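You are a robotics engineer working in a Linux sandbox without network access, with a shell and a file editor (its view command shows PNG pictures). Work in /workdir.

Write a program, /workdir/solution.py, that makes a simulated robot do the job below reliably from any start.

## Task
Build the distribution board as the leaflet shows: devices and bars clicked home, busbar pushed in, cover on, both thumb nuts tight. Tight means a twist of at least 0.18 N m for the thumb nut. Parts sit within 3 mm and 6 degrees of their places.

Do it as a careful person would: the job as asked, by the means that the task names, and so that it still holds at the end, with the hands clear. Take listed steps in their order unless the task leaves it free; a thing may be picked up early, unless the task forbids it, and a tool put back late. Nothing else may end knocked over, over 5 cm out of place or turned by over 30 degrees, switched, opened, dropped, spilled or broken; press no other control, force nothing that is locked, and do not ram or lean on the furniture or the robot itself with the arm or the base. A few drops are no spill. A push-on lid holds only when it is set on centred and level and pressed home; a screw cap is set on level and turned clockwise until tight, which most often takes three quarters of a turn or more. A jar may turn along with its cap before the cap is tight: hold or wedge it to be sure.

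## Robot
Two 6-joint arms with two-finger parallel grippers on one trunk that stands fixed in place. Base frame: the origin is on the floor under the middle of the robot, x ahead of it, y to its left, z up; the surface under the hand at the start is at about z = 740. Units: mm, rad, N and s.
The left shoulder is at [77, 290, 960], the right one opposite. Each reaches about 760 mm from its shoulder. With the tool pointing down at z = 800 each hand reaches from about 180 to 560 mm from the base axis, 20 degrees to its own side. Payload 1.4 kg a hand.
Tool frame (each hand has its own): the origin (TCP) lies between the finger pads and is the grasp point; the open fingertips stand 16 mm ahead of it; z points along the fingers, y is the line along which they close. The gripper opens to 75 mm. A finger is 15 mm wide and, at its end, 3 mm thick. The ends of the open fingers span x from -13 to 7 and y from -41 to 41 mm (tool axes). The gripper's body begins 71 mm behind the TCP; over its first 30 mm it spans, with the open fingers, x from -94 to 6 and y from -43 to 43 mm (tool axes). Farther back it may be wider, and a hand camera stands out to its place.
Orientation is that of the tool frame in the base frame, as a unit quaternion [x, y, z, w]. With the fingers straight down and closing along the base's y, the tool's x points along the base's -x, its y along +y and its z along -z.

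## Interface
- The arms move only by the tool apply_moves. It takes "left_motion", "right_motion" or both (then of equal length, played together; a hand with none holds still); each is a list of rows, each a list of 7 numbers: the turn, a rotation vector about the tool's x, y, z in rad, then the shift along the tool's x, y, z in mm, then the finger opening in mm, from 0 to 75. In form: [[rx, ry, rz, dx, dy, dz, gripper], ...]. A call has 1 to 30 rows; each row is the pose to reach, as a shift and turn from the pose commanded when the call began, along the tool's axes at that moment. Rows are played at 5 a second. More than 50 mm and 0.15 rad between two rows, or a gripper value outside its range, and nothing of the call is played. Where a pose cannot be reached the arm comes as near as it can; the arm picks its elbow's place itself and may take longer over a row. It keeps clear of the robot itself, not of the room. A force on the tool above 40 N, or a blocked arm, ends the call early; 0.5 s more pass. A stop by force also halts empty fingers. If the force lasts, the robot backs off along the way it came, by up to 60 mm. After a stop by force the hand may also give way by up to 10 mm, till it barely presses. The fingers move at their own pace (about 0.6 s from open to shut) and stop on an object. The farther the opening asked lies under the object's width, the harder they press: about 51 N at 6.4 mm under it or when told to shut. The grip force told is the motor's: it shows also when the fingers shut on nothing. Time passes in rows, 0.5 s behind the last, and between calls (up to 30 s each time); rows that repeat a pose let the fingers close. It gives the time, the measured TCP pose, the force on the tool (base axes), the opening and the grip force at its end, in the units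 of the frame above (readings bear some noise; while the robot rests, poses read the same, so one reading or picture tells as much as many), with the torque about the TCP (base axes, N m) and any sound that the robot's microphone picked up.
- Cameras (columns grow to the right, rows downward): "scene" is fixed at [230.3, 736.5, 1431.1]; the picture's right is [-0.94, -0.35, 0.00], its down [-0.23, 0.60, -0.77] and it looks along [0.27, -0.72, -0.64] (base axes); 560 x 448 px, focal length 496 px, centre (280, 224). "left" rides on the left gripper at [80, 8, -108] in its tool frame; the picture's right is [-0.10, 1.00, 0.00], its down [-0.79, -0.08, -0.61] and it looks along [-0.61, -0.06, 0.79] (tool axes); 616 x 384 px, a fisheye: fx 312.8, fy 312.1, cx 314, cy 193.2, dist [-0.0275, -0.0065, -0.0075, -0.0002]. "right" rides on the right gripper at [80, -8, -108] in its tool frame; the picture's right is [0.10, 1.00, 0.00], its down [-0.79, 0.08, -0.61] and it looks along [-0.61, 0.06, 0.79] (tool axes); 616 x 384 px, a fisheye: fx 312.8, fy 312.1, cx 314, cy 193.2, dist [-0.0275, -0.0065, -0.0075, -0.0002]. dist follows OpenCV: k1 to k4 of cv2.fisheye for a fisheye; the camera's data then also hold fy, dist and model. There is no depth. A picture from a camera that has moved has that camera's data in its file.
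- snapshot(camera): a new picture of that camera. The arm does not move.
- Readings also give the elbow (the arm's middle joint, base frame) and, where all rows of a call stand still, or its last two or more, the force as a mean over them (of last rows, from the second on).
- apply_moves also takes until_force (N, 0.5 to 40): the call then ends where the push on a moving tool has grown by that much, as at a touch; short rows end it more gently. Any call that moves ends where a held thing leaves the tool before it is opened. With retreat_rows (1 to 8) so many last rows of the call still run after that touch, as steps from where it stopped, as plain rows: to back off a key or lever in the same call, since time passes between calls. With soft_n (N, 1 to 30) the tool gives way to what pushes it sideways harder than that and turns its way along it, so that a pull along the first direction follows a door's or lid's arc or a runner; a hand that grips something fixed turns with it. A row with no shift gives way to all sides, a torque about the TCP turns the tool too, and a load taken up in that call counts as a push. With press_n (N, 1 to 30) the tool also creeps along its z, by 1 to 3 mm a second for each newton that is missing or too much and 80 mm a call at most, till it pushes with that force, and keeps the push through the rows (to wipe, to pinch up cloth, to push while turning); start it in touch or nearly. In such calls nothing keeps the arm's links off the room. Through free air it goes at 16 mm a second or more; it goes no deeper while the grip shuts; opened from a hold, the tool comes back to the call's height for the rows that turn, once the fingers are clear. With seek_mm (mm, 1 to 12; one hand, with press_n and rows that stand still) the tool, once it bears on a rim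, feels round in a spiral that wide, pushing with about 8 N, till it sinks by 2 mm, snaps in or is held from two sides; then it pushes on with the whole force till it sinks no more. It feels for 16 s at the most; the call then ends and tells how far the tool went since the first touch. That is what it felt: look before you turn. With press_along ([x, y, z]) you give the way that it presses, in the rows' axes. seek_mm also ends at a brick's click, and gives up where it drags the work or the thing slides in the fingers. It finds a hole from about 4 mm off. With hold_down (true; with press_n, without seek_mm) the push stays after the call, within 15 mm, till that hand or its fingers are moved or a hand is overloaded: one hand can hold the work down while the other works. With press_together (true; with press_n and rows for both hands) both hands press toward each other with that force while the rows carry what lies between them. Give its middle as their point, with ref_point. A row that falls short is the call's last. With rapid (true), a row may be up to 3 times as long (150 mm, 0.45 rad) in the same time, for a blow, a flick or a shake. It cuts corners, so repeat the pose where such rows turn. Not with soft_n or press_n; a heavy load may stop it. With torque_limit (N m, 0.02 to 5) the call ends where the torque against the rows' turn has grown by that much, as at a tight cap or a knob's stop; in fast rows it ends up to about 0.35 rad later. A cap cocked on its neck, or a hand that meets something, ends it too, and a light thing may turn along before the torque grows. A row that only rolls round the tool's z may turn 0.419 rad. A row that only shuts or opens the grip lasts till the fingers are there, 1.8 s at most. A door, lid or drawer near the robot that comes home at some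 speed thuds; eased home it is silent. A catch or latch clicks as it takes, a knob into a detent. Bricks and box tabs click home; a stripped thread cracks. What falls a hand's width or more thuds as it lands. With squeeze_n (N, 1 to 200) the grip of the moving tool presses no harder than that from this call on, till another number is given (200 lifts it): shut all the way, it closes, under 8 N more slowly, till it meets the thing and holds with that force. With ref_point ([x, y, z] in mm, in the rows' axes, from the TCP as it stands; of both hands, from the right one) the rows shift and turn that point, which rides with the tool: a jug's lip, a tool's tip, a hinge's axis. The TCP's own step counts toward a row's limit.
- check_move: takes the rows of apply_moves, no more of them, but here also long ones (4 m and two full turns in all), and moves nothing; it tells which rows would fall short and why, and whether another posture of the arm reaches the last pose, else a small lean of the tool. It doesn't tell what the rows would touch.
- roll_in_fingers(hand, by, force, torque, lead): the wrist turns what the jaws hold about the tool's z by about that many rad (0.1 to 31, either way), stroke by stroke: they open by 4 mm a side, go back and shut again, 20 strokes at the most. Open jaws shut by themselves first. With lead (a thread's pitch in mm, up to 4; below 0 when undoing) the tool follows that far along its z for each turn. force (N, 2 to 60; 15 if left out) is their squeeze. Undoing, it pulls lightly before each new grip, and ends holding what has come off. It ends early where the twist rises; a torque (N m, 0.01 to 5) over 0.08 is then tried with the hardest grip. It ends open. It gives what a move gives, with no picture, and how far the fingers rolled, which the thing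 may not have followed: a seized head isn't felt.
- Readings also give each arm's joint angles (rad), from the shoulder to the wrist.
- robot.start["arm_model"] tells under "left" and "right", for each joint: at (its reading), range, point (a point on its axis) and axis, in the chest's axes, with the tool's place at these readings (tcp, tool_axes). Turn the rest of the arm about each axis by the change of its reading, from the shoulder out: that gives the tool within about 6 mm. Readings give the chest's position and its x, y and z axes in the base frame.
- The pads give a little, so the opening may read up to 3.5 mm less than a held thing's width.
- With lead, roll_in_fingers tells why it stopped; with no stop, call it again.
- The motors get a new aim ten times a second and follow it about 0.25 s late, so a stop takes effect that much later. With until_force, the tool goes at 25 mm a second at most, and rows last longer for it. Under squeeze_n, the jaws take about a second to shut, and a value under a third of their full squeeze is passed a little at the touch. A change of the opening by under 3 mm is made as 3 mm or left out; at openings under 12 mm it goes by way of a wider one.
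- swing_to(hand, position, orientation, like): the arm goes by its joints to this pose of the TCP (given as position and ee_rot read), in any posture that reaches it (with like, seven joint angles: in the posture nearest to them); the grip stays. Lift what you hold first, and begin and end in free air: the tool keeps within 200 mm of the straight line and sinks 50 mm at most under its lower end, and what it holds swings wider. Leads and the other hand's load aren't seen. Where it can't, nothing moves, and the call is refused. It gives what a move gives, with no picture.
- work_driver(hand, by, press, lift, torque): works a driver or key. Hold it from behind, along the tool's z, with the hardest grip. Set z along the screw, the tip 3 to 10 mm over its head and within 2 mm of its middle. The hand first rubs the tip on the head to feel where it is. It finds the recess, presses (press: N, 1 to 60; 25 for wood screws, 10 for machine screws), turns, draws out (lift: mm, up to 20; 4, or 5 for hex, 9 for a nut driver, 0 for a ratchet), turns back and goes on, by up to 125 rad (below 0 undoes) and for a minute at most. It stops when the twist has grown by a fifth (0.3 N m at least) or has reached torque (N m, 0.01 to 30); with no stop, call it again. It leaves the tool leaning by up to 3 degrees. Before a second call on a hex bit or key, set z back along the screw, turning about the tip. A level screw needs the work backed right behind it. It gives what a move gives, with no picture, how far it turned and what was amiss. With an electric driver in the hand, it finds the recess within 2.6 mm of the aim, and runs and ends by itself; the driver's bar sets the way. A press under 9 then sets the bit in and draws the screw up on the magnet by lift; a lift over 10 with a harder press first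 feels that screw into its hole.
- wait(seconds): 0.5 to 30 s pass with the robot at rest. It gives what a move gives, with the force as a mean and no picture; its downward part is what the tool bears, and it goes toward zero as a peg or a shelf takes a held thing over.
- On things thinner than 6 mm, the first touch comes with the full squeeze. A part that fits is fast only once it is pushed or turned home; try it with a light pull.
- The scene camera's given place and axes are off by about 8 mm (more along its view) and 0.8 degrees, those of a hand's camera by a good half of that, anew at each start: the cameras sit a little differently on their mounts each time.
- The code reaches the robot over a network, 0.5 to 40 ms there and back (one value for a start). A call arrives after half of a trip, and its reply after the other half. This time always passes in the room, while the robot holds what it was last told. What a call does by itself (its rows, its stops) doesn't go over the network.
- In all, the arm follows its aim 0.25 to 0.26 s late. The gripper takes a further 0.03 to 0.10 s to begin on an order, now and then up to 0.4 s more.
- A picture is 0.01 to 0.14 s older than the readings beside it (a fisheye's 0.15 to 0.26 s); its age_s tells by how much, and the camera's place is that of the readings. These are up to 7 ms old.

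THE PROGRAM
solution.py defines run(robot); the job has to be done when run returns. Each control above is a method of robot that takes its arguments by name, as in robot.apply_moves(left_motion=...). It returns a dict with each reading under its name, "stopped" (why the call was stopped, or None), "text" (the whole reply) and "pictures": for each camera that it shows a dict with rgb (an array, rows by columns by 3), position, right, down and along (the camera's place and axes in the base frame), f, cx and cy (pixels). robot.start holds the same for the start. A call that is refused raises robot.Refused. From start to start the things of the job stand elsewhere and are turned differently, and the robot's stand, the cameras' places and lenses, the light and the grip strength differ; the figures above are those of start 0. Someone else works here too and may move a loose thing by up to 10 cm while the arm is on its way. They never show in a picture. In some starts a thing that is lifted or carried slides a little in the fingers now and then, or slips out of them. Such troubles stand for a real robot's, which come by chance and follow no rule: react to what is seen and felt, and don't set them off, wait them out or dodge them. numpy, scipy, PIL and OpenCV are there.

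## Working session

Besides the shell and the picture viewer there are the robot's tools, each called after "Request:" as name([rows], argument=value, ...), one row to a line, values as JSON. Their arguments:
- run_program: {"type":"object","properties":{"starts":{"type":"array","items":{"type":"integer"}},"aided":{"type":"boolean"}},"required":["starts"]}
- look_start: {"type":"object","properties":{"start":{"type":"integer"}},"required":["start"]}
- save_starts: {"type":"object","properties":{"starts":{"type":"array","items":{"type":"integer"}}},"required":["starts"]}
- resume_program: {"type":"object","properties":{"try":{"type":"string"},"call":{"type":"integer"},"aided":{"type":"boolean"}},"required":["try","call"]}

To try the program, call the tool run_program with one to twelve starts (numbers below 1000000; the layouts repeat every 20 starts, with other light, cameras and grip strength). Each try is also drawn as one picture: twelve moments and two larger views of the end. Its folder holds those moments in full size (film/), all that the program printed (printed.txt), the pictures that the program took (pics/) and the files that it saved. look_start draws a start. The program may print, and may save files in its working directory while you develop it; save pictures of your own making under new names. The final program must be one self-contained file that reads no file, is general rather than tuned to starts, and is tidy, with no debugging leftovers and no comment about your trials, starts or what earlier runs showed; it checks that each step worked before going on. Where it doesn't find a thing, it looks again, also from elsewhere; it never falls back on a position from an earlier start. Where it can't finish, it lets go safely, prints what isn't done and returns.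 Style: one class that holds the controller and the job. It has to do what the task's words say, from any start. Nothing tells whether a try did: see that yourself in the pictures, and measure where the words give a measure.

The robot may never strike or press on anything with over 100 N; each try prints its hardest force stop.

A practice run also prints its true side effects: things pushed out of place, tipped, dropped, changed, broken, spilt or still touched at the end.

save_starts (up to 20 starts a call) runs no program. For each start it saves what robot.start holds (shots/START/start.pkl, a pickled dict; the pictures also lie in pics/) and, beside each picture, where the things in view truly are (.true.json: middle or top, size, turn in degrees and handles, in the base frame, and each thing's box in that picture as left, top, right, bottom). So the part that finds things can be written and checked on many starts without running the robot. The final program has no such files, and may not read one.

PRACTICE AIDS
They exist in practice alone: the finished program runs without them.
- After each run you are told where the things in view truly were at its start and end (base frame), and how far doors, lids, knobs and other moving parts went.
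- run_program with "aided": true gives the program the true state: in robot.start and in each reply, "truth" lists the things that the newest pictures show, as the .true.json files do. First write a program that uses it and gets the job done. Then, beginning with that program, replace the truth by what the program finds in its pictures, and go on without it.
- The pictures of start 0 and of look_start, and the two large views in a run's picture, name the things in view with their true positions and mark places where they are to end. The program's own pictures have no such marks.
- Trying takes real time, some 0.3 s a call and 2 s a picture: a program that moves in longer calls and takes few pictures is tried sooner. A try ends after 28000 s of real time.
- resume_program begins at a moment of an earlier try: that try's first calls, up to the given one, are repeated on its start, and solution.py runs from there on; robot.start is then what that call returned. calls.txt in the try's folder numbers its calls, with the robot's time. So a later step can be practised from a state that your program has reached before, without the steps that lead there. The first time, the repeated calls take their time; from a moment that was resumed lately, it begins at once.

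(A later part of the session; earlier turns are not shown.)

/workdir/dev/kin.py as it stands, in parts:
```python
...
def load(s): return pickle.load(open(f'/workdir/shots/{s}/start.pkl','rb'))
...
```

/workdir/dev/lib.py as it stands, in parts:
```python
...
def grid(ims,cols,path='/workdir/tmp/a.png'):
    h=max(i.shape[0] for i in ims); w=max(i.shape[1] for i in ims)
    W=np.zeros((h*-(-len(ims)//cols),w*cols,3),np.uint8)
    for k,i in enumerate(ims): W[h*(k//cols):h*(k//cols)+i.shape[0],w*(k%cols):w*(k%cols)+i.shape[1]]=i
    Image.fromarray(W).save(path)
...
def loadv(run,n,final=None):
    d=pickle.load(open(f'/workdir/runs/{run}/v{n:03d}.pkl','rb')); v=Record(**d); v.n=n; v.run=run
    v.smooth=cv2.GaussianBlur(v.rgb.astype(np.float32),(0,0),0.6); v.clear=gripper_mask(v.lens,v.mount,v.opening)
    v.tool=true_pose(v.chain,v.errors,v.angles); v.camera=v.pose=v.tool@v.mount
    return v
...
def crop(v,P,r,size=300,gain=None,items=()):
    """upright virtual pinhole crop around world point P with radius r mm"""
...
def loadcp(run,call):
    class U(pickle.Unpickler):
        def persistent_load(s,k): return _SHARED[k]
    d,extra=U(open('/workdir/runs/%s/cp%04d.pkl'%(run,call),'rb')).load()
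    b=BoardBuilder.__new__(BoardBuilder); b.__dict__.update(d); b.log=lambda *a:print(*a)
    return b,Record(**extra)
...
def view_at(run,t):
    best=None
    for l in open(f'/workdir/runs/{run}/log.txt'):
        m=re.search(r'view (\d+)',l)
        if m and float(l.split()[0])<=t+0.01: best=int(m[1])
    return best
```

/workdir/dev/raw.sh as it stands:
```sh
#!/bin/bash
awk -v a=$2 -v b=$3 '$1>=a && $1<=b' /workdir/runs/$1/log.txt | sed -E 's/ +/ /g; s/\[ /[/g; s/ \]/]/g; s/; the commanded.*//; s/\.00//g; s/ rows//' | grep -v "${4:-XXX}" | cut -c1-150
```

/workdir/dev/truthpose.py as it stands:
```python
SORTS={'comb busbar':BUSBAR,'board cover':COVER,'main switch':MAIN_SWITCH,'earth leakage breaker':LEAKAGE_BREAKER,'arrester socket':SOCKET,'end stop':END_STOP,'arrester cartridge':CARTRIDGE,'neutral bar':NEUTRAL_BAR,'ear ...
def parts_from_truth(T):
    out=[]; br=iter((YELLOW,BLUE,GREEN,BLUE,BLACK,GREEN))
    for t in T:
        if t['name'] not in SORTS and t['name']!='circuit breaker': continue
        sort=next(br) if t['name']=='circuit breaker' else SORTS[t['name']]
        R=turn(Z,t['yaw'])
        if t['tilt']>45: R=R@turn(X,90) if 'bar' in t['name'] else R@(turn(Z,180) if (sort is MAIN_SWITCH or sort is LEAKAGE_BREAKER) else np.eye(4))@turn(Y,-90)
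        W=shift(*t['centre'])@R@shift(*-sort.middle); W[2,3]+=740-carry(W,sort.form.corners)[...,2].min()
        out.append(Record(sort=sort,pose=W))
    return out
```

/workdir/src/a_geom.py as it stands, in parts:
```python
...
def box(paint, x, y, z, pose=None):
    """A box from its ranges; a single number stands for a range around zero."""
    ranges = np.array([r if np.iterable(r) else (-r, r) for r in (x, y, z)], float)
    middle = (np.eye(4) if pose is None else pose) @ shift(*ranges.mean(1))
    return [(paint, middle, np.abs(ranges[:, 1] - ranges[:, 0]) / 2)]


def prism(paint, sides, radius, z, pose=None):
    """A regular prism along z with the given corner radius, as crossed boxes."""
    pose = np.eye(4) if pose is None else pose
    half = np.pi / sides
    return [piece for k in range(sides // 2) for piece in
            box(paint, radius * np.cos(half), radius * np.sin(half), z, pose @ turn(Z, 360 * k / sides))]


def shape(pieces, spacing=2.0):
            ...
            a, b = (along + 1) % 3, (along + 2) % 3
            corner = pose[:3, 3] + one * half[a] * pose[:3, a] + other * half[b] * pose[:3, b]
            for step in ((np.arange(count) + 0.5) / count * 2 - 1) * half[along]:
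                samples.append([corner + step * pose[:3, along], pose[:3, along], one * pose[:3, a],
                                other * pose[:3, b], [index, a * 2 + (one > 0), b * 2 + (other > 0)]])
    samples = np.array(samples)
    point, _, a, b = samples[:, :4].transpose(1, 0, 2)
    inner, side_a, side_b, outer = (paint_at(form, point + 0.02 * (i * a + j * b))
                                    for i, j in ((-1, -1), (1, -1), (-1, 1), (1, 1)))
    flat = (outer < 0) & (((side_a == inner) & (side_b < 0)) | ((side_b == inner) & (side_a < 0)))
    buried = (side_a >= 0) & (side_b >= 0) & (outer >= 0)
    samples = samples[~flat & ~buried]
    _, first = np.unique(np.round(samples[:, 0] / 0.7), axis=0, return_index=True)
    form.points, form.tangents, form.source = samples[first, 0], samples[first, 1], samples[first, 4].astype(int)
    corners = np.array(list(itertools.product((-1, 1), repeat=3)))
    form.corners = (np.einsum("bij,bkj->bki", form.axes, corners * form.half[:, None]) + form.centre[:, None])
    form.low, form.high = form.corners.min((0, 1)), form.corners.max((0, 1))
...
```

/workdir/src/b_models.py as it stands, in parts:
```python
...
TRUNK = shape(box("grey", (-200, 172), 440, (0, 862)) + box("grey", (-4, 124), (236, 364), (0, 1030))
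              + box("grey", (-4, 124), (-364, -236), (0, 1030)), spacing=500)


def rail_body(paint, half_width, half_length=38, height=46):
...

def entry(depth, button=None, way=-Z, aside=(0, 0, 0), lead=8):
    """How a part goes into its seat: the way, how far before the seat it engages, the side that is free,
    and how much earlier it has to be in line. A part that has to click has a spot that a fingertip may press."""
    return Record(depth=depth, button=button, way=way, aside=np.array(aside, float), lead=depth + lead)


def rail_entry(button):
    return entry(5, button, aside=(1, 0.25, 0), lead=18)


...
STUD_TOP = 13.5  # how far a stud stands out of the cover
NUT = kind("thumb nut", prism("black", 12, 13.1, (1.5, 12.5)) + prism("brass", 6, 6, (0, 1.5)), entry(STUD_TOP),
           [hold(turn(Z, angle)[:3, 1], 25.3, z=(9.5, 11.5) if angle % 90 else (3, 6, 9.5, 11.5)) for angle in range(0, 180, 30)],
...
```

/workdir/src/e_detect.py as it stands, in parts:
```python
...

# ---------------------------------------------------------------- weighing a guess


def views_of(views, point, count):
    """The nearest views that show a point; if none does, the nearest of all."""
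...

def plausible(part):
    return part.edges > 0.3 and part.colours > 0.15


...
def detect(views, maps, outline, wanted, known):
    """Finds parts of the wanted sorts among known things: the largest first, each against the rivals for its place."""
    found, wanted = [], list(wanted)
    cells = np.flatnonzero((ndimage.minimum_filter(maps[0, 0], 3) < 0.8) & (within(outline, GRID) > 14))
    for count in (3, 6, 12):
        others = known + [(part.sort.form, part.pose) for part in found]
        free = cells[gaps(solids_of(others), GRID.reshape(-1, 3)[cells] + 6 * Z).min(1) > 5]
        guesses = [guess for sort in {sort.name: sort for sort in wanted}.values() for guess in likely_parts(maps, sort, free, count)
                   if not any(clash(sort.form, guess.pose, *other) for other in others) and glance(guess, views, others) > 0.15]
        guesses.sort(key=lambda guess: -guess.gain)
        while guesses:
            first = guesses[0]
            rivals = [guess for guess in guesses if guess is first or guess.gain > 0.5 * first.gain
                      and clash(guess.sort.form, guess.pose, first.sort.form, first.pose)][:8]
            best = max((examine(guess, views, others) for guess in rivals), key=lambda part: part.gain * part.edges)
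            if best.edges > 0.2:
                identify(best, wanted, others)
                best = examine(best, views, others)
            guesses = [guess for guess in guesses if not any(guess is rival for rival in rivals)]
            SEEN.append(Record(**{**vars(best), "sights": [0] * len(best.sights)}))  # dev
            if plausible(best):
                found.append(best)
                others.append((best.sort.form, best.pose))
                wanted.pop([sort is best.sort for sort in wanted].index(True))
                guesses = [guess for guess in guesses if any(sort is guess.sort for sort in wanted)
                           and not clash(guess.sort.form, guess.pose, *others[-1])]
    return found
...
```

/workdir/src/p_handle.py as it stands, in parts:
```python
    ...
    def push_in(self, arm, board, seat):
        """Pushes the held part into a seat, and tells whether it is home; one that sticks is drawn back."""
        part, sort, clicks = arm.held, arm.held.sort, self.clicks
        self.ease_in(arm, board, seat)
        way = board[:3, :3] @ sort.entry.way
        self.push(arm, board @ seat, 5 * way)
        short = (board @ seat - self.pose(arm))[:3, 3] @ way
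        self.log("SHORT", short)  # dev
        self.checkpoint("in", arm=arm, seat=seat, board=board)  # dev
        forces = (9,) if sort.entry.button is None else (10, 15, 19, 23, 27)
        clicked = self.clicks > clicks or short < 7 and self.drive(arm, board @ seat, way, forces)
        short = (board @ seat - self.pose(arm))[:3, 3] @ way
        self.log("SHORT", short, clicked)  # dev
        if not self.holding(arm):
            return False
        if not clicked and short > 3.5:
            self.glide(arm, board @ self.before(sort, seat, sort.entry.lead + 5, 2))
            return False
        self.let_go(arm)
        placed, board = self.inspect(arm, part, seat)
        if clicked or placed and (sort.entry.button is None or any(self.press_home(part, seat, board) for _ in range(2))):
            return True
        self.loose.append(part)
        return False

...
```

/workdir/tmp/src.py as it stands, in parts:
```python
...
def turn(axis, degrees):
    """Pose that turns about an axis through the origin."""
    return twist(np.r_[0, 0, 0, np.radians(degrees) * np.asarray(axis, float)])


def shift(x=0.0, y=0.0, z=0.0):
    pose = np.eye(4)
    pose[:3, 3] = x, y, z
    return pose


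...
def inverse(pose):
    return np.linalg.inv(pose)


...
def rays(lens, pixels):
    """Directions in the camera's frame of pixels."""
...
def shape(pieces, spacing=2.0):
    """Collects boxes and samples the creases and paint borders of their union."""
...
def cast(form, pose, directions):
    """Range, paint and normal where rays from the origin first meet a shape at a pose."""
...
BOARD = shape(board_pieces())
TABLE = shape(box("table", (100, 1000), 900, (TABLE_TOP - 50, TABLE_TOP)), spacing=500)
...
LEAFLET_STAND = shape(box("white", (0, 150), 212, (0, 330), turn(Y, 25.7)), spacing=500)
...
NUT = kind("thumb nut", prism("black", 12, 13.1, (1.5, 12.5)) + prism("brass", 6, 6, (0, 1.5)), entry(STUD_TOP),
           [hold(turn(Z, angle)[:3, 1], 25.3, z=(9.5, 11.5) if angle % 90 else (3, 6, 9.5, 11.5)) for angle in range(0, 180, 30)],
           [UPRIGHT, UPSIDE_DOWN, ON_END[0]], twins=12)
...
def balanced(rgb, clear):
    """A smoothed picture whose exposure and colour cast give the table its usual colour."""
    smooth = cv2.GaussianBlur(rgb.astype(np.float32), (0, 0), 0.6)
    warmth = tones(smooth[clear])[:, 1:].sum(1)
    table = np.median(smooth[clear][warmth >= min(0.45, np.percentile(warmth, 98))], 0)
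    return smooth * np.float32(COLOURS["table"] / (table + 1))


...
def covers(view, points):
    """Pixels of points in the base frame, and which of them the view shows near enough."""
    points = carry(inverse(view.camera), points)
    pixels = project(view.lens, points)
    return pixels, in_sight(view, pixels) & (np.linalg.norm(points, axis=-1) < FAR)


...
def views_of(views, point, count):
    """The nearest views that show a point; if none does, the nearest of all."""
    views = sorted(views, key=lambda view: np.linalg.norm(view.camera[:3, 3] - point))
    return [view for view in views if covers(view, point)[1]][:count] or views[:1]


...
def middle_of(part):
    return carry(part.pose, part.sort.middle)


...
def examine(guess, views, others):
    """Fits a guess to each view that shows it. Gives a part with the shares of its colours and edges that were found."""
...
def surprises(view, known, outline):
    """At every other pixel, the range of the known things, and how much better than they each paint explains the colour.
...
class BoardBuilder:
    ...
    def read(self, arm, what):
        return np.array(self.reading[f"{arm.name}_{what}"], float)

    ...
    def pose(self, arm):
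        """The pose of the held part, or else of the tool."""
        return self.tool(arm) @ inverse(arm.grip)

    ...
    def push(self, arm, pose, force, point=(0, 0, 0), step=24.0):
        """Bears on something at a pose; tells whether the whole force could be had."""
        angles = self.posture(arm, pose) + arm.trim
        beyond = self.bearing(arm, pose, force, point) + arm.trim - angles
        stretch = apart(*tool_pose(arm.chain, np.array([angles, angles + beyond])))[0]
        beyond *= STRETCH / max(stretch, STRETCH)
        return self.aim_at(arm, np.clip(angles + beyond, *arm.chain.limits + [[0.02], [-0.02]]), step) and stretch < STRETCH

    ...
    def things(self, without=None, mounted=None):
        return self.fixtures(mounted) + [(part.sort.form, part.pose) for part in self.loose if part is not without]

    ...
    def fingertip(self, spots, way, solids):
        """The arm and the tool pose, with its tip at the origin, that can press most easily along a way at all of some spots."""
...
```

```bash
cd /workdir && cat > dev/show.py <<'E'
exec(open('/workdir/dev/dlib.py').read())
A=np.array
def vrange(r,t0,t1):
    a,b=view_at(r,t0),view_at(r,t1)
    vs=[loadv(r,n) for n in range(a+1,b+1)]
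    for v in vs: v.smooth=balanced(v.rgb,v.clear)
    return vs
def show(r,t0,t1,P,k=5,rad=70,size=250):
    P=A(P,float); vs=vrange(r,t0,t1)
    vs=sorted([v for v in vs if covers(v,P)[1]],key=lambda v:np.linalg.norm(v.camera[:3,3]-P))[:k]
    print(r,P,[(v.n,int(np.linalg.norm(v.camera[:3,3]-P))) for v in vs])
    for v in vs:
        T=[t for t in v.truth or [] if np.linalg.norm(np.array(t['centre'])-P)<60]
        if T: print([(t['name'],t['centre'],t['yaw'],t['tilt']) for t in T]); break
    return [crop(v,P,rad,size) for v in vs]+[np.zeros((size,size,3),np.uint8)]*(k-len(vs))
E
cat > tmp/s1.py <<'E'
exec(open('/workdir/dev/show.py').read())
grid(show('033_start234',1880,1901,[405,8,759],4,100,310)+show('033_start229',4140,4146,[485,-46,788],1,70,310)+show('033_start229',4120,4135,[485,-46,788],1,70,310)+show('033_start229',4095,4102,[485,-46,788],1,70,310),4)
E
python tmp/s1.py; sh dev/raw.sh 033_start229 4120 4146 | cut -c1-130
```

```text
033_start234 [405.   8. 759.] [(220, 223), (222, 224), (219, 226), (218, 265)]
[('comb busbar', [405.0, 8.0, 759.0], -90.0, 43)]
033_start229 [485. -46. 788.] [(568, 198)]
[('circuit breaker', [495.0, -7.0, 788.0], -90.0, 0), ('circuit breaker', [495.0, -25.0, 788.0], -90.0, 0), ('circuit breaker', [495.0, -46.0, 788.0], -91.0, 0)]
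033_start229 [485. -46. 788.] [(567, 171)]
[('circuit breaker', [495.0, -7.0, 788.0], -90.0, 0), ('circuit breaker', [495.0, -25.0, 788.0], -90.0, 0), ('circuit breaker', [496.0, -46.0, 815.0], -90.0, 1)]
033_start229 [485. -46. 788.] [(565, 208)]
[('circuit breaker', [495.0, -7.0, 788.0], -90.0, 0), ('circuit breaker', [495.0, -25.0, 788.0], -90.0, 0)]
4124.8 #2408 l 24 [493.3 -47.4 868.6] err [-1.7 2.6 -1.4] F [-2. 1.2 -1.3] w 44.10 g 55.10 
4125.7 #2409 l 2 [495.4 -50.3 844.7] err [-1.9 2.7 -2.2] F [-0.6 -0.2 -0.9] w 44.10 g 54.80 
4126.4 #2410 l 1 [495.5 -50.2 844.8] err [-1.1 1.9 -1.3] F [0.3 0.5 -0.5] w 44.10 g 54.90 
4126.4 #2411 view 567 left
4126.4 grip 0.62 133.50 [0.6 0.02 1.68 0.12 -2.86 0.21]
4126.4 local board 0.62 556.50 [0.83 -0.43 0.56 0.2 0.12 -0.04]
4127.6 #2412 l 2 [493.3 -49.1 833.8] err [-2.2 1.4 -6.9] F [3.4 -2.2 -1.5] w 44.10 g 54.70 
4127.6 servo [-2.74 2.07 -6.93] [-0.47 0.54 0.03]
4128.5 #2413 l 1 [495.6 -50.3 842.4] err [-1.4 1.1 -3.2] F [3.4 -1.8 -1.1] w 44.10 g 54.80 
4128.5 servo [-0. 0.49 1.68] [-0.06 0.28 0.07]
4129.2 #2414 l 1 [494.1 -50.5 833.6] err [-2.9 1. -5.9] F [2.3 -0.9 -0.8] w 44.10 g 54.60 
4129.2 servo [-1.47 0.13 -2.13] [-0.04 0.1 -0.01]
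4130.0 #2415 l 1 [496.1 -50.2 834.4] err [-1.9 1.4 -1.6] F [1.4 -1.9 -0.8] w 44.10 g 54.60 
4130.0 servo [0.87 0.23 3.69] [0.27 -0.05 0.09]
4130.7 #2416 l 1 [493.5 -45.5 823.9] err [-3. 1.7 -7.5] F [1.3 -1.3 -2.] w 44.10 g 54.50 
4130.7 servo [-1.25 0.82 -4.82] [-0.34 0.37 0.15]
4131.4 #2417 l 1 [494.2 -45.8 826.] err [-2.9 1.6 -8.2] F [0.3 -0.4 -1.5] w 44.10 g 54.80 
4131.4 servo [-0.41 -0.05 -2.17] [-0.23 -0.11 -0.24]
4132.2 #2418 l 1 [493.3 -47. 825.8] err [-3.9 0.5 -7.7] F [-0.8 1.6 -1.4] w 44.10 g 54.90 
4132.2 servo [-1.17 -1.36 -0.17] [-0.11 -0.19 -0.37]
4132.9 #2419 l 1 [494.8 -45.7 827.1] err [-3.2 1. -5.8] F [-1.2 0.4 -0.6] w 44.10 g 55.30 
4132.9 servo [0.41 0.2 1.79] [-0.01 0.03 0.17]
4133.6 #2420 l 1 [494.8 -45.9 825.1] err [-2.9 0.9 -4.4] F [0.1 1.3 -1.] w 44.10 g 54.60 
4133.6 servo [0.41 0. 1.98] [-0.01 0.03 0.17]
4134.3 #2421 l 1 [494.4 -45.6 821.8] err [-3. 1.2 -4.1] F [0.9 -0.2 -1.3] w 44.10 g 54.80 
4134.3 servo [0.1 0.23 0.89] [0.07 -0.04 0.19]
4135.4 #2422 l 2 [495.5 -44.2 817.6] err [9.9 -8.9 20.9] F [-3.1 1. 2.9] w 44.10 g 54.50 
4135.4 SHORT -0.12
4135.4 CHECKPOINT in 2422
4136.6 #2423 l 2 [495.2 -43.5 816.5] err [22.5 -20.5 43.6] F [0.8 -0.7 9.3] w 44.10 g 55.50 
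4136.6 PUSH 10 [-2.68 1.04 -1.17 0.11 0.47 0.03]
4137.5 #2424 l 2 [494.2 -43.5 814.8] err [35.3 -33.4 64.2] F [0.4 -0.8 14.5] w 44.10 g 54.80 
4137.5 PUSH 15 [-2.77 -0.05 -2.87 0.03 0.55 0.01]
4138.2 #2425 l 1 [493.1 -43.6 813.5] err [45.9 -44.3 79.6] F [1.2 -1.2 17.6] w 44.10 g 54.90 
4138.2 PUSH 19 [-2.86 -1.5 -4.19 -0.28 0.71 -0.09]
4138.9 #2426 l 1 [493.1 -41.1 812.5] err [58.2 -52.9 94.2] F [-0.1 -1.1 21.5] w 44.10 g 55.10 
4138.9 PUSH 23 [-5.49 -1.57 -5.16 -0.31 0.8 0.32]
4139.7 #2427 l 1 [491.1 -41.3 810.6] err [58.6 -55.3 95.3] F [0.5 0.7 20.4] w 44.10 g 55.10 
4139.7 PUSH 27 [-5.68 -3.96 -7.05 -0.64 1.13 0.31]
4141.4 #2428 l 6 [495.8 -44.5 818.1] err [3. -2.2 6.3] F [2.7 -1.2 1.8] w 44.10 g 55.40 
4141.4 SHORT 0.36 False
4142.1 #2429 l 1 [495.8 -44.6 818.] err [-1.5 0.5 -2.3] F [-1.7 0.6 -1.1] w 44.10 g 55 
4143.2 #2430 l 2 [496.5 -45.4 818.2] err [-0.8 -0.3 -2.1] F [0.3 0.7 -1.4] w 54.20 g 0.10 
4144.5 #2431 l 4 [499. -22. 857.9] err [0.2 -1.1 -1.9] F [1. -1.3 0.6] w 54.20 g 0.10 
4145.2 #2432 l 1 [498.9 -22. 857.7] err [0.1 -1.1 -2.1] F [0.5 -0.3 0.4] w 54.20 g 0.10 
4145.2 #2433 view 568 left
4145.2 local board 0.61 698.50 [-0.88 1.05 0.57 0.25 0.07 0.08]
4145.2 INSPECT green breaker 0.67 92 [2.35 0.08 0.04 0.29 0.51 -0.17]
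4145.2 PRESS 0.50 ('right', array([0.08, 0.04, -1.]))
```

View /workdir/tmp/a.png

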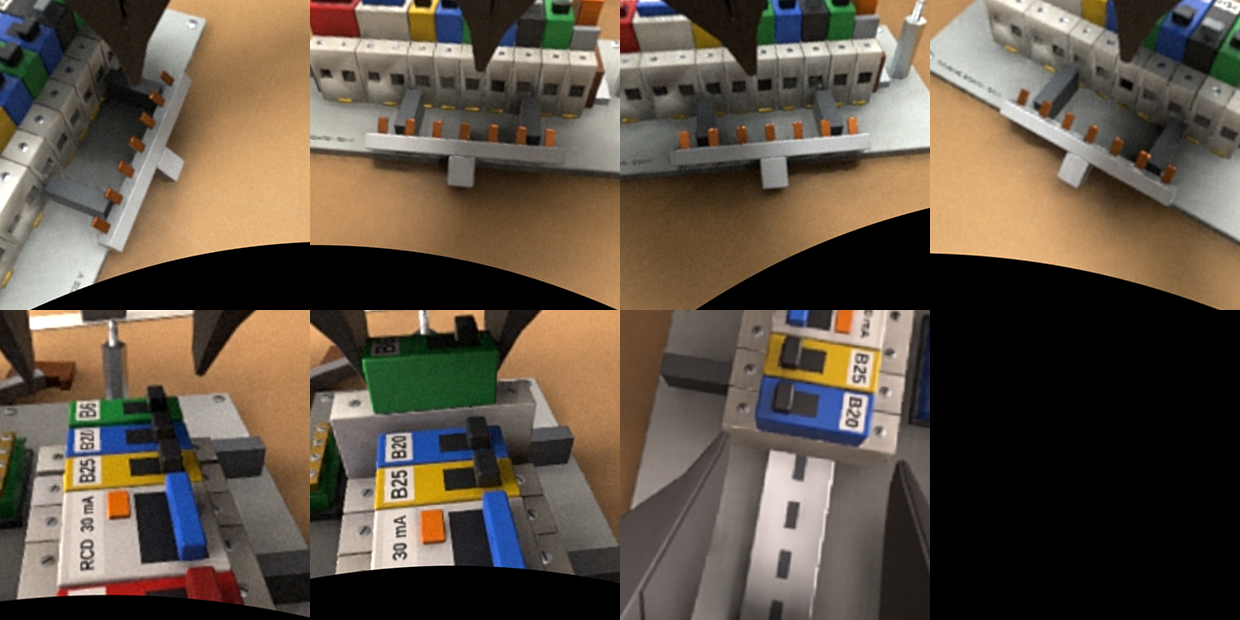

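```bash
cd /workdir && sh dev/raw.sh 033_start229 4145 4180 servo | cut -c1-130; python - <<'E'
import pickle
exec(open('/workdir/dev/lib.py').read())
for n in (566,567,568,569,570):
    try:
        v=loadv('033_start229',n); print(n,v.board[:3,3],[(t['name'],t['centre'],t['yaw']) for t in v.truth if abs(t['centre'][0]-495)<15 and abs(t['centre'][1])<150])
    except Exception as e: print(e)
E
```

```text
4145.2 #2432 l 1 [498.9 -22. 857.7] err [0.1 -1.1 -2.1] F [0.5 -0.3 0.4] w 54.20 g 0.10 
4145.2 #2433 view 568 left
4145.2 local board 0.61 698.50 [-0.88 1.05 0.57 0.25 0.07 0.08]
4145.2 INSPECT green breaker 0.67 92 [2.35 0.08 0.04 0.29 0.51 -0.17]
4145.2 PRESS 0.50 ('right', array([0.08, 0.04, -1.]))
4149.7 #2434 l 16 [252.9 467.4 974.5] err [1.5 0.1 -1.4] F [1.2 0.9 -0.4] w 54.20 g 0 
4154.3 #2435 r 20 [502.5 -42.8 860.1] err [1.4 -0.6 2.9] F [-0.4 -0.9 -0.3] w 0 g 40.80 
4155.0 #2436 r 1 [502.7 -43.1 860.4] err [1.4 -0.8 2.7] F [0.1 0.1 -0.2] w 0 g 40.90 
4155.0 #2437 view 569 right
4155.0 local board 0.69 1182 [-0.57 1.28 0.64 0.47 0.13 0.02]
4156.5 #2438 r 2 [502.9 -44.1 839.1] err [1.2 -2.1 0.8] F [2.1 1.9 -0.2] w 0 g 40.70 
4157.2 #2439 r 1 [502. -42. 839.] err [1.1 -1.5 1.2] F [1.5 0.3 0.2] w 0 g 41 
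4157.9 #2440 r 1 [502.8 -40.8 836.6] err [2.1 -0.3 4.3] F [1.4 1.2 2.3] w 0 g 40.50 
4158.8 #2441 r 2 [501.6 -39.9 835.] err [16.1 5.9 29.4] F [0.8 0.6 7.7] w 0 g 41.20 
4158.8 PUSH 6 [-1.49 -1.48 -1.59 0.45 -0.24 -0.04]
4159.8 #2442 r 2 [500.4 -40.3 832.8] err [35.8 12.6 57.7] F [-0.9 -0.9 13.9] w 0 g 40.90 
4159.8 PUSH 14 [-2.09 -0.22 0.52 -0.23 -0.46 -0.13]
4160.7 #2443 r 2 [499.4 -40.1 831.3] err [51.5 18.9 77.4] F [0.6 -0.3 19.9] w 0 g 40.80 
4160.7 PUSH 20 [-2.96 0.46 1.95 -0.32 -0.67 -0.16]
4161.6 #2444 r 1 [497.9 -41.6 828.8] err [61.7 21.8 88.3] F [-2.1 -0.6 23.6] w 0 g 41.10 
4161.6 PUSH 24 [-3. 2.74 4.28 -0.96 -0.78 -0.16]
4162.3 #2445 r 1 [496.2 -41.9 823.7] err [72. 26.1 95.9] F [-0.2 -1.7 26.2] w 0 g 40.70 
4162.3 PUSH 28 [-4.07 4.54 9.25 -1.65 -0.99 -0.15]
4163.0 #2446 r 1 [496.2 -42.5 823.1] err [77.9 27.8 101.1] F [-1. -0.9 28.3] w 0 g 41.50 
4163.0 PUSH 32 [-3.66 5.04 9.8 -1.4 -0.97 -0.15]
4164.7 #2447 r 6 [502.2 -41. 835.3] err [7. 1.7 13.5] F [-2. -0.6 3.] w 0 g 40.80 
4166.0 #2448 r 3 [500. -43.1 850.7] err [0.6 -1.7 -3.2] F [-0.9 -0.8 0.3] w 0 g 41 
4166.0 PRESS 0.50 ('right', array([0.08, 0.04, -1.]))
4167.1 #2449 r 1 [501.9 -42.7 854.4] err [0.8 -0.5 -2.8] F [1.6 1. 0.1] w 0 g 41.10 
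4167.9 #2450 r 1 [501.4 -42.8 854.7] err [0.2 -0.5 -2.1] F [0.5 0.6 0.4] w 0 g 40.80 
4167.9 #2451 view 570 right
4167.9 local board 0.67 1103.50 [0.4 1.86 0.87 0.37 0.13 -0.19]
4169.1 #2452 r 2 [503.4 -43. 842.5] err [1. -0. 4.] F [1.4 0.6 0.6] w 0 g 40.70 
4169.8 #2453 r 1 [502.3 -42.7 838.9] err [0.7 0.3 3.1] F [0.2 -0.1 -0.5] w 0 g 40.90 
4170.5 #2454 r 1 [502.6 -42.5 836.1] err [0.9 0.7 5.6] F [-0.4 -0.5 3.7] w 0 g 40.80 
4171.4 #2455 r 2 [501.7 -41.3 834.8] err [14.6 6.6 30.5] F [0.3 0.7 8.2] w 0 g 41.10 
4171.4 PUSH 6 [-1.63 -0.76 -1.24 0.28 -0.19 0.01]
4172.3 #2456 r 2 [501.1 -42. 832.9] err [35. 12.9 59.1] F [-0.3 -0.7 14.7] w 0 g 40.90 
4172.3 PUSH 14 [-1.58 0.29 0.58 -0.06 -0.42 0.02]
4173.3 #2457 r 2 [499.9 -42.1 831.6] err [50.6 18.8 79.1] F [-1.7 -0.8 21.3] w 0 g 41.10 
4173.3 PUSH 20 [-2.37 1.3 1.79 -0.24 -0.59 0.03]
4174.0 #2458 r 1 [498.3 -44.3 828.8] err [60.7 20.9 89.6] F [-1.4 -1.2 25.] w 0 g 41.30 
4174.0 PUSH 24 [-1.97 4.16 4.36 -0.82 -0.84 0.15]
4174.7 #2459 r 1 [496.2 -43.8 824.5] err [70.6 26. 98.] F [-0.2 -0.8 27.4] w 0 g 40.30 
4174.7 PUSH 28 [-3.87 5.62 8.54 -1.41 -1.1 0.01]
4175.6 #2460 r 1 [496.1 -45.2 823.] err [76.3 26.8 102.3] F [-1.5 -1.8 28.5] w 0 g 41.20 
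4175.6 PUSH 32 [-2.96 6.8 9.95 -1.45 -1.2 0.01]
4177.4 #2461 r 6 [502.3 -42.7 835.3] err [5.5 2.2 14.9] F [-2.4 -0.5 3.7] w 0 g 41.10 
4178.5 #2462 r 3 [499.8 -44.8 847.5] err [-0.6 -2.2 -4.9] F [0.3 -0.3 -0.5] w 0 g 41.40 
4178.5 CHECKPOINT step 2462
4178.5 DRAG green breaker left [408.15 216.65 777.5] [-131.56 47.88 0.] [-0. -0. -1.]
566 [496.61 -30.18 748.  ] [('main switch', [495.0, 56.0, 788.0], -90.0), ('earth leakage breaker', [495.0, 20.0, 788.0], -90.0), ('circuit breaker', [495.0, -7.0, 788.0], -90.0), ('circuit breaker', [495.0, -25.0, 788.0], -90.0)]
567 [496.61 -30.18 748.  ] [('main switch', [495.0, 56.0, 788.0], -90.0), ('earth leakage breaker', [495.0, 20.0, 788.0], -90.0), ('circuit breaker', [495.0, -7.0, 788.0], -90.0), ('circuit breaker', [495.0, -25.0, 788.0], -90.0), ('circuit breaker', [496.0, -46.0, 815.0], -90.0)]
568 [496.61 -30.18 748.  ] [('main switch', [495.0, 56.0, 788.0], -90.0), ('earth leakage breaker', [495.0, 20.0, 788.0], -90.0), ('circuit breaker', [495.0, -7.0, 788.0], -90.0), ('circuit breaker', [495.0, -25.0, 788.0], -90.0), ('circuit breaker', [495.0, -46.0, 788.0], -91.0)]
569 [496.61 -30.18 748.  ] [('main switch', [495.0, 56.0, 788.0], -90.0), ('earth leakage breaker', [495.0, 20.0, 788.0], -90.0), ('circuit breaker', [495.0, -7.0, 788.0], -90.0), ('circuit breaker', [495.0, -25.0, 788.0], -90.0), ('circuit breaker', [495.0, -46.0, 788.0], -91.0)]
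570 [496.61 -30.18 748.  ] [('main switch', [495.0, 56.0, 788.0], -90.0), ('earth leakage breaker', [495.0, 20.0, 788.0], -90.0), ('circuit breaker', [495.0, -7.0, 788.0], -90.0), ('circuit breaker', [495.0, -25.0, 788.0], -90.0), ('circuit breaker', [495.0, -46.0, 788.0], -91.0)]
```

```bash
cd /workdir && cat >> dev/show.py <<'E'
def known_of(v,without=None):
    return [(BOARD,v.board)]+[(SORT[k].form,v.board@s) for k,s in v.mounted]+[(SORT[k].form,p) for k,p in v.loose]
def cp_before(r,t):
    n=None
    for l in open(f'/workdir/runs/{r}/log.txt'):
        w=l.split()
        if float(w[0])>t: break
        if w[1]=='CHECKPOINT' and w[2]=='step': n=int(w[3])
    b=loadcp(r,n)[0]; b.log=lambda *a:None
    return b
E
cat > tmp/s1.py <<'E'
exec(open('/workdir/dev/show.py').read())
ims=[]
for r,t0,t1,ns in (('033_start234',1880,1901,(220,219)),('033_start229',1302,1433,(196,)),('033_start229',0,114,(16,))):
    b=cp_before(r,max(t0+2,115))
    for n in ns:
        v=loadv(r,n); v.smooth=balanced(v.rgb,v.clear)
        s=surprises(v,[b.leaflet]+b.things(),b.outline)
        g=s.gains[1:].max(0); print(g.max())
        ims+=[np.clip(v.smooth*1.0,0,255).astype(np.uint8)[::2,::2].repeat(2,0).repeat(2,1)[:,100:516],cv2.resize(np.clip(g*50,0,255).astype(np.uint8)[...,None].repeat(3,2),(616,384),interpolation=0)[:,100:516]]
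grid(ims,4)
E
python tmp/s1.py
```

```text
6.2720227
6.1671953
6.2619305
5.808214
```

View /workdir/tmp/a.png

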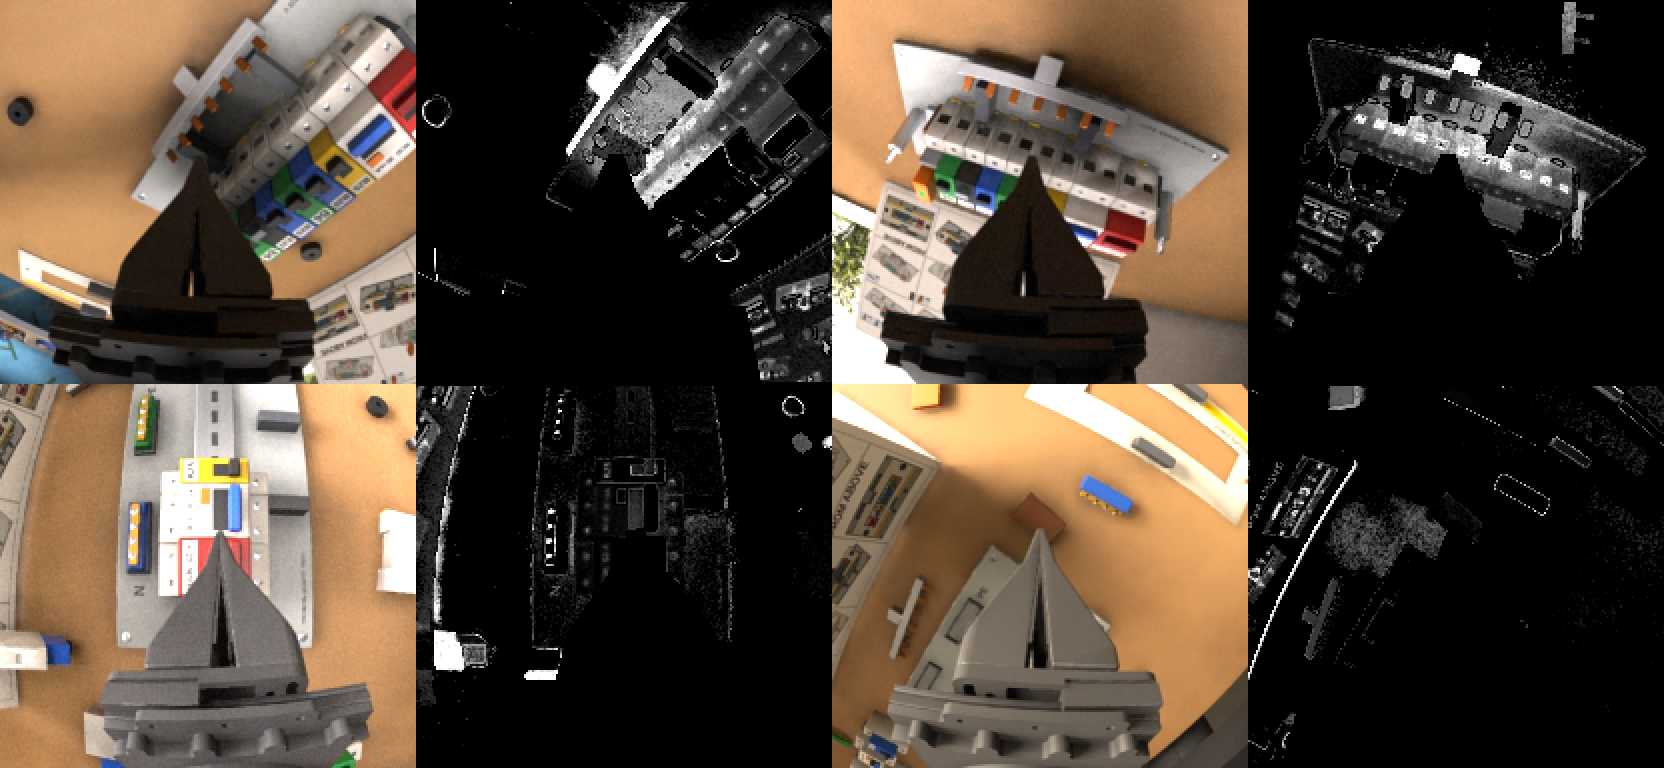

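```bash
cd /workdir && python - <<'E'
import json
T=json.load(open('/workdir/shots/9/pics/000_scene.true.json'))
print(T.keys()); print([t['name'] for t in T['things']])
E
cat > tmp/s1.py <<'E'
exec(open('/workdir/dev/show.py').read())
import glob
ims=[]
for r in ['033_start229','033_start222','033_start234','033_start236','032_start220','032_start231','032_start225','031_start203']:
    b=cp_before(r,260); L=b.leaflet[1]; print(r,L[:2,3].round(),np.degrees(np.arctan2(L[1,0],L[0,0])).round(),(inverse(b.board)@L)[:2,3].round(), np.degrees(np.arctan2(b.board[1,0],b.board[0,0])).round())
    if r in('033_start229','033_start234'):
        for n in (3,16):
            v=loadv(r,n); im=np.clip(v.rgb*1.2,0,255).astype(np.uint8)
            D=rays(v.lens,np.stack(np.indices(im.shape[:2])[::-1],-1).reshape(-1,2))
            reach,_,nm=cast(LEAFLET_STAND,inverse(v.camera)@L,D); t=cast(TABLE,inverse(v.camera),D)[0]
            m=(np.isfinite(reach)&(reach<t)).reshape(im.shape[:2]); e=m^ndimage.binary_erosion(m); im[e]=(255,0,255); ims.append(im)
grid(ims,2)
E
python tmp/s1.py
```

```text
dict_keys(['time_s', 'things'])
['comb busbar', 'board cover', 'main switch', 'earth leakage breaker', 'circuit breaker', 'circuit breaker', 'circuit breaker', 'circuit breaker', 'circuit breaker', 'circuit breaker', 'arrester socket', 'end stop', 'arrester cartridge', 'neutral bar', 'earth bar', 'thumb nut']
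033_start229 [696. -12.] -3.0 [-19. 199.] -90.0
033_start222 [724.   8.] 2.0 [-37. 233.] -90.0
033_start234 [724.  -8.] -2.0 [ 29. 228.] -90.0
033_start236 [692. -64.] -2.0 [ 34. 199.] -90.0
032_start220 [ 696. -108.] -1.0 [ 32. 202.] -89.0
032_start231 [716.  -4.] 0.0 [-83. 165.] -90.0
032_start225 [692. -36.] -4.0 [-61. 205.] -92.0
031_start203 [712. -72.] 1.0 [  2. 208.] -89.0
```

View /workdir/tmp/a.png

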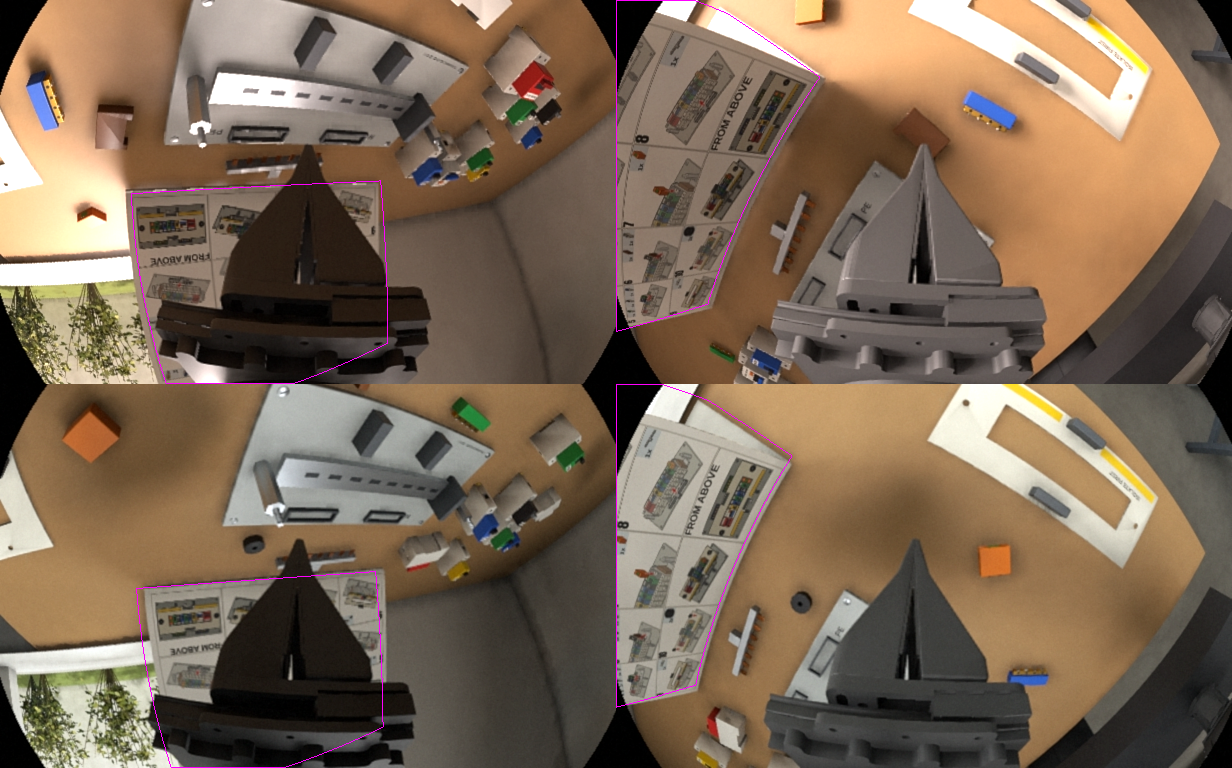

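```bash
cd /workdir && cat >> dev/show.py <<'E'
def fixcp(b):
    b.leaflet=(LEAFLET_STAND,b.leaflet[1]); b.log=lambda *a:None
    return b
def drop_events(r):
    """(time, checkpoint call, view numbers of the first circle) for each loss"""
    L=[l.split() for l in open(f'/workdir/runs/{r}/log.txt')]; out=[]
    for i,w in enumerate(L):
        if w[1]!='LOST': continue
        j=next((k for k in range(i,len(L)) if L[k][1:3]==['CHECKPOINT','step']),None)
        if j is None or L[j+1][1]!='SEARCH': continue
        ns=[]
        for k in range(j+2,len(L)):
            if not L[k][1].startswith('#') and L[k][1] not in('board','NO'): break
            if L[k][2]=='view': ns.append(int(L[k][3]))
        out.append((float(w[0]),int(L[j][3]),ns))
    return out
def bviews(r,ns):
    vs=[loadv(r,n) for n in ns]
    for v in vs: v.smooth=balanced(v.rgb,v.clear)
    return vs
E
cat > tmp/s1.py <<'E'
exec(open('/workdir/dev/show.py').read())
rows=[]
for r in ['033_start229','033_start222','033_start234','033_start236']:
    for t,call,ns in drop_events(r):
        b=fixcp(loadcp(r,call)[0]); vs=bviews(r,ns)
        T={}
        for v in vs:
            for x in v.truth or []: T[(x['name'],tuple(np.round(np.array(x['centre'])/6)))]=x
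        for p in b.loose:
            if len(views_of(vs,middle_of(p),3))==3:
                e=examine(p,vs,b.things(without=p))
                d=min([np.linalg.norm(np.array(x['centre'])-middle_of(p)) for x in T.values() if x['name'].split()[-1]==p.sort.name.split()[-1]] or [999])
                rows.append((e.edges,e.colours,d))
                if e.edges<0.4 or e.colours<0.25 or 8<d<999: print(r[-3:],t,p.sort.name,middle_of(p).round(),'e %.2f c %.2f d %.0f n %d'%(e.edges,e.colours,d,len(e.sights)),flush=True)
print(len(rows))
E
time python tmp/s1.py
```

```text
222 432.4 arrester cartridge [ 521. -269.  746.] e 0.60 c 0.24 d 2 n 3
222 585.0 busbar [278. 260. 747.] e 0.07 c -0.30 d 25 n 3
234 244.3 main switch [651. 230. 758.] e 0.47 c 0.96 d 11 n 3
234 448.8 main switch [651. 230. 758.] e 0.72 c 0.96 d 11 n 3
234 769.2 end stop [387. -82. 745.] e 0.36 c 0.53 d 9 n 4
234 1164.2 green breaker [544. 351. 778.] e 0.67 c 0.80 d 10 n 3
234 1278.2 end stop [387. -82. 745.] e 0.45 c 0.42 d 9 n 3
234 1880.1 thumb nut [618. -85. 746.] e 0.44 c 0.55 d 342 n 4
236 418.9 arrester cartridge [366. -55. 746.] e 0.16 c 0.34 d 12 n 6
236 418.9 thumb nut [ 332. -158.  746.] e 0.54 c 0.48 d 247 n 5
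236 730.5 thumb nut [ 332. -158.  746.] e 0.57 c 0.19 d 247 n 5
236 894.9 black breaker [383. 302. 778.] e 0.56 c 0.02 d 5 n 5
236 894.9 green breaker [505. 293. 778.] e 0.54 c -0.00 d 4 n 4
236 1173.0 thumb nut [ 332. -158.  746.] e 0.46 c 0.12 d 247 n 3
236 1259.5 thumb nut [ 484. -353.  746.] e 0.39 c 0.26 d 2 n 5
60
real	0m8.010s
user	0m8.189s
sys	0m0.262s
```

```bash
cd /workdir && cat > tmp/s1.py <<'E'
exec(open('/workdir/dev/show.py').read())
r='033_start229'; b=fixcp(cp_before(r,1700)); vs=vrange(r,1302,1433)
p=[p for p in b.loose if p.sort is NUT and abs(p.pose[2,2])<0.5][0]
ims=[]
for k in range(2):
    if k: p.pose=p.pose@shift(z=7)@turn(X,180)@shift(z=-7)
    e=examine(p,vs,b.things(without=p)); print(e.edges,e.colours,e.pose[:3,2])
    ims+=[crop(v,middle_of(p),25,250,items=[(NUT.form,inverse(v.camera)@P)]) for v,P in e.sights[:5]]
grid(ims,5)
E
time python tmp/s1.py
```

```text
Traceback (most recent call last):
  File "/workdir/tmp/s1.py", line 3, in <module>
    p=[p for p in b.loose if p.sort is NUT and abs(p.pose[2,2])<0.5][0]
      ~~~~~~~~~~~~~~~~~~~~~~~~~~~~~~~~~~~~~~~~~~~~~~~~~~~~~~~~~~~~~~^^^
IndexError: list index out of range

real	0m1.130s
user	0m1.211s
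sys	0m0.095s
```

```bash
cd /workdir && sed -i 's/cp_before(r,1700)/cp_before(r,1800)/' tmp/s1.py && python tmp/s1.py
```

```text
0.3589631964880184 0.15500988821816292 [ 0.56 -0.83  0.  ]
0.31958514153638484 0.12581156949659603 [-0.59  0.81  0.  ]
```

View /workdir/tmp/a.png

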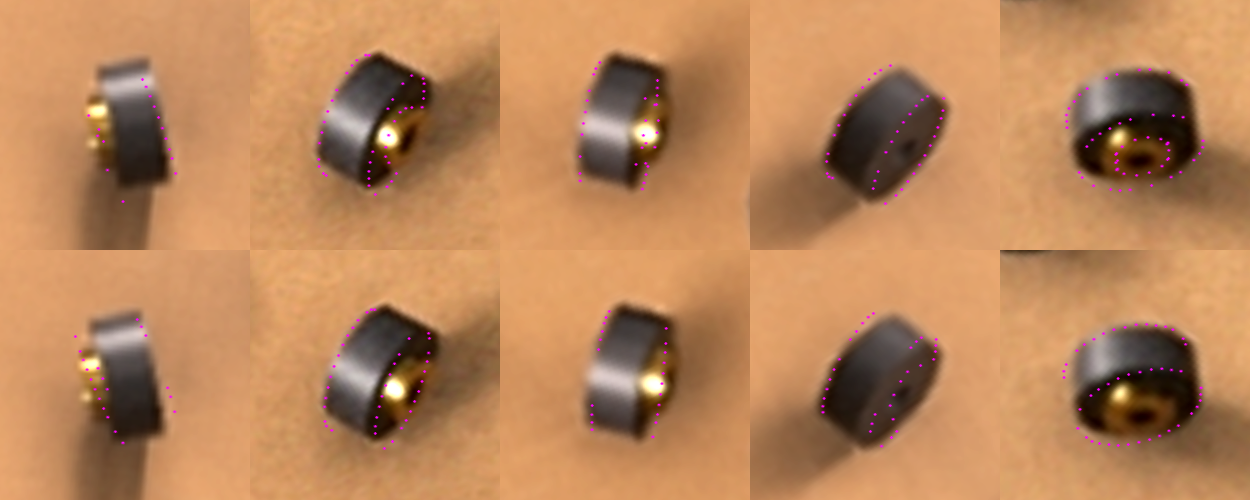

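```bash
cd /workdir && cp -r src tmp/src_0930 && python - <<'E'
import re
def sub(f,a,b):
    s=open(f).read(); assert s.count(a)==1,(f,a,s.count(a)); open(f,'w').write(s.replace(a,b))
sub('src/a_geom.py','for i, j in ((-1, -1), (1, -1), (-1, 1), (1, 1)))','for i, j in ((-1, -1), (1, -0.2), (-0.2, 1), (1, 1)))')
sub('src/b_models.py','prism("black", 12, 13.1, (1.5, 12.5)) + prism("brass", 6, 6, (0, 1.5))','prism("black", 12, 13.1, (3, 12.5)) + prism("brass", 8, 7.5, (0, 3))')
sub('src/b_models.py','''              + box("grey", (-4, 124), (-364, -236), (0, 1030)), spacing=500)
''','''              + box("grey", (-4, 124), (-364, -236), (0, 1030)), spacing=500)
SHELF = shape(box("grey", (-200, 166), 440, (840, 862)), spacing=500)  # the top of the trunk, which can hide the table
''')
sub('src/b_models.py','''def entry(depth, button=None, way=-Z, aside=(0, 0, 0), lead=8):
    """How a part goes into its seat: the way, how far before the seat it engages, the side that is free,
    and how much earlier it has to be in line. A part that has to click has a spot that a fingertip may press."""
    return Record(depth=depth, button=button, way=way, aside=np.array(aside, float), lead=depth + lead)


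def rail_entry(button):
    return entry(5, button, aside=(1, 0.25, 0), lead=18)
''','''def entry(depth, button=None, way=-Z, aside=(0, 0, 0), snug=(0, 0, 0), lead=8):
    """How a part goes into its seat: the way, how far before the seat it engages, the side that is free, the side
    where it abuts, and how much earlier it has to be in line. A part that has to click has a spot for a fingertip."""
    return Record(depth=depth, button=button, way=way, aside=np.array(aside, float), snug=snug, lead=depth + lead)


def rail_entry(button):
    return entry(5, button, aside=(1, 0.25, 0), snug=-X, lead=18)
''')
sub('src/p_handle.py','''        way = board[:3, :3] @ sort.entry.way
        self.push(arm, board @ seat, 5 * way)
''','''        way, snug = board[:3, :3] @ sort.entry.way, board[:3, :3] @ sort.entry.snug
        if snug.any():
            self.push(arm, board @ seat, 0.5 * way + 4 * snug, step=8.0)
        self.push(arm, board @ seat, 5 * way + 2 * snug)
''')
sub('src/e_detect.py','''def plausible(part):
    return part.edges > 0.3 and part.colours > 0.15
''','''def credit(part):
    """About a half or more for a part that is there, and less than a third for one that is not."""
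    return part.edges + 0.25 * min(part.colours, 0.4)
''')
sub('src/e_detect.py','if plausible(best):','if credit(best) > CREDIBLE:')
sub('src/e_detect.py','''# ---------------------------------------------------------------- weighing a guess

''','''# ---------------------------------------------------------------- weighing a guess

CREDIBLE = 0.45
''')
E
sed -n 1,20p dev/dettest.py; cat dev/dt.sh
```

```text
exec(open('/workdir/dev/dlib.py').read())
import time
for run in [SETS[int(k)] for k in sys.argv[1:]]:
    views,board=bset(run); T=true_parts(run)
    if os.environ.get('NOCAL'): views=[v for v in views if not 2<=v.n<8 and not 19<=v.n<24]; maps=np.array([paint_maps(views,l) for l in range(12)])
    else: maps=cached_maps(run,views)
    pass; t1=time.time(); SEEN.clear()
    out=table_outline(maps); leaf=find_leaflet(maps)
    G=GRID.reshape(-1,3); cells=np.flatnonzero(maps[0,0].ravel()<0.8); cells=cells[within(out,G[cells])>8]
    known=[(BOARD,board),(LEAFLET_STAND,leaf)]
    found=detect(views,maps,out,[s for s,_ in LEAFLET],known); txt=[]
    for b in SEEN:
        tp=min(T,key=lambda p:np.linalg.norm(middle_of(p)-middle_of(b))); d=np.linalg.norm(middle_of(tp)-middle_of(b)); ang=min(apart(tp.pose@w,b.pose)[1] for w in tp.sort.twins)
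        good=plausible(b); right=b.sort is NUT and b.edges>0.45 or tp.sort is b.sort and d<8 and ang<8
        if good!=right or (good and (b.edges<0.4 or b.colours<0.28)) or (not good and b.edges>0.22 and b.colours>0.1):
            txt.append('\n  %-22s'%b.sort.name+' %s g %.0f col %.2f edges %.2f n%d '%(middle_of(b)[:2].round(),b.gain,b.colours,b.edges,len(b.sights))+('OK' if right else '?? %s %.0f %.0f'%(tp.sort.name,d,ang))+('' if good else ' REJECT'))
    txt.insert(0,['%s %.2f'%(p.sort.name[-6:],m) for p in found for m in [identify(p,[p.sort],known+[(q.sort.form,q.pose) for q in found if q is not p])] if m<0.45])
    print(run,len(found),len(SEEN),'%.0f s'%(time.time()-t1),*txt,flush=True)
    pickle.dump([(p.sort.name,p.pose,[(v.n,P) for v,P in p.sights]) for p in found],open('/workdir/tmp/found_%s.pkl'%run,'wb'))
cd /workdir; (python dev/dettest.py 0 1 2 3 4 5 6 > /tmp/o1 2>&1 &  python dev/dettest.py 7 8 9 10 11 12 13 14 > /tmp/o2 2>&1; wait); cat /tmp/o1 /tmp/o2
```

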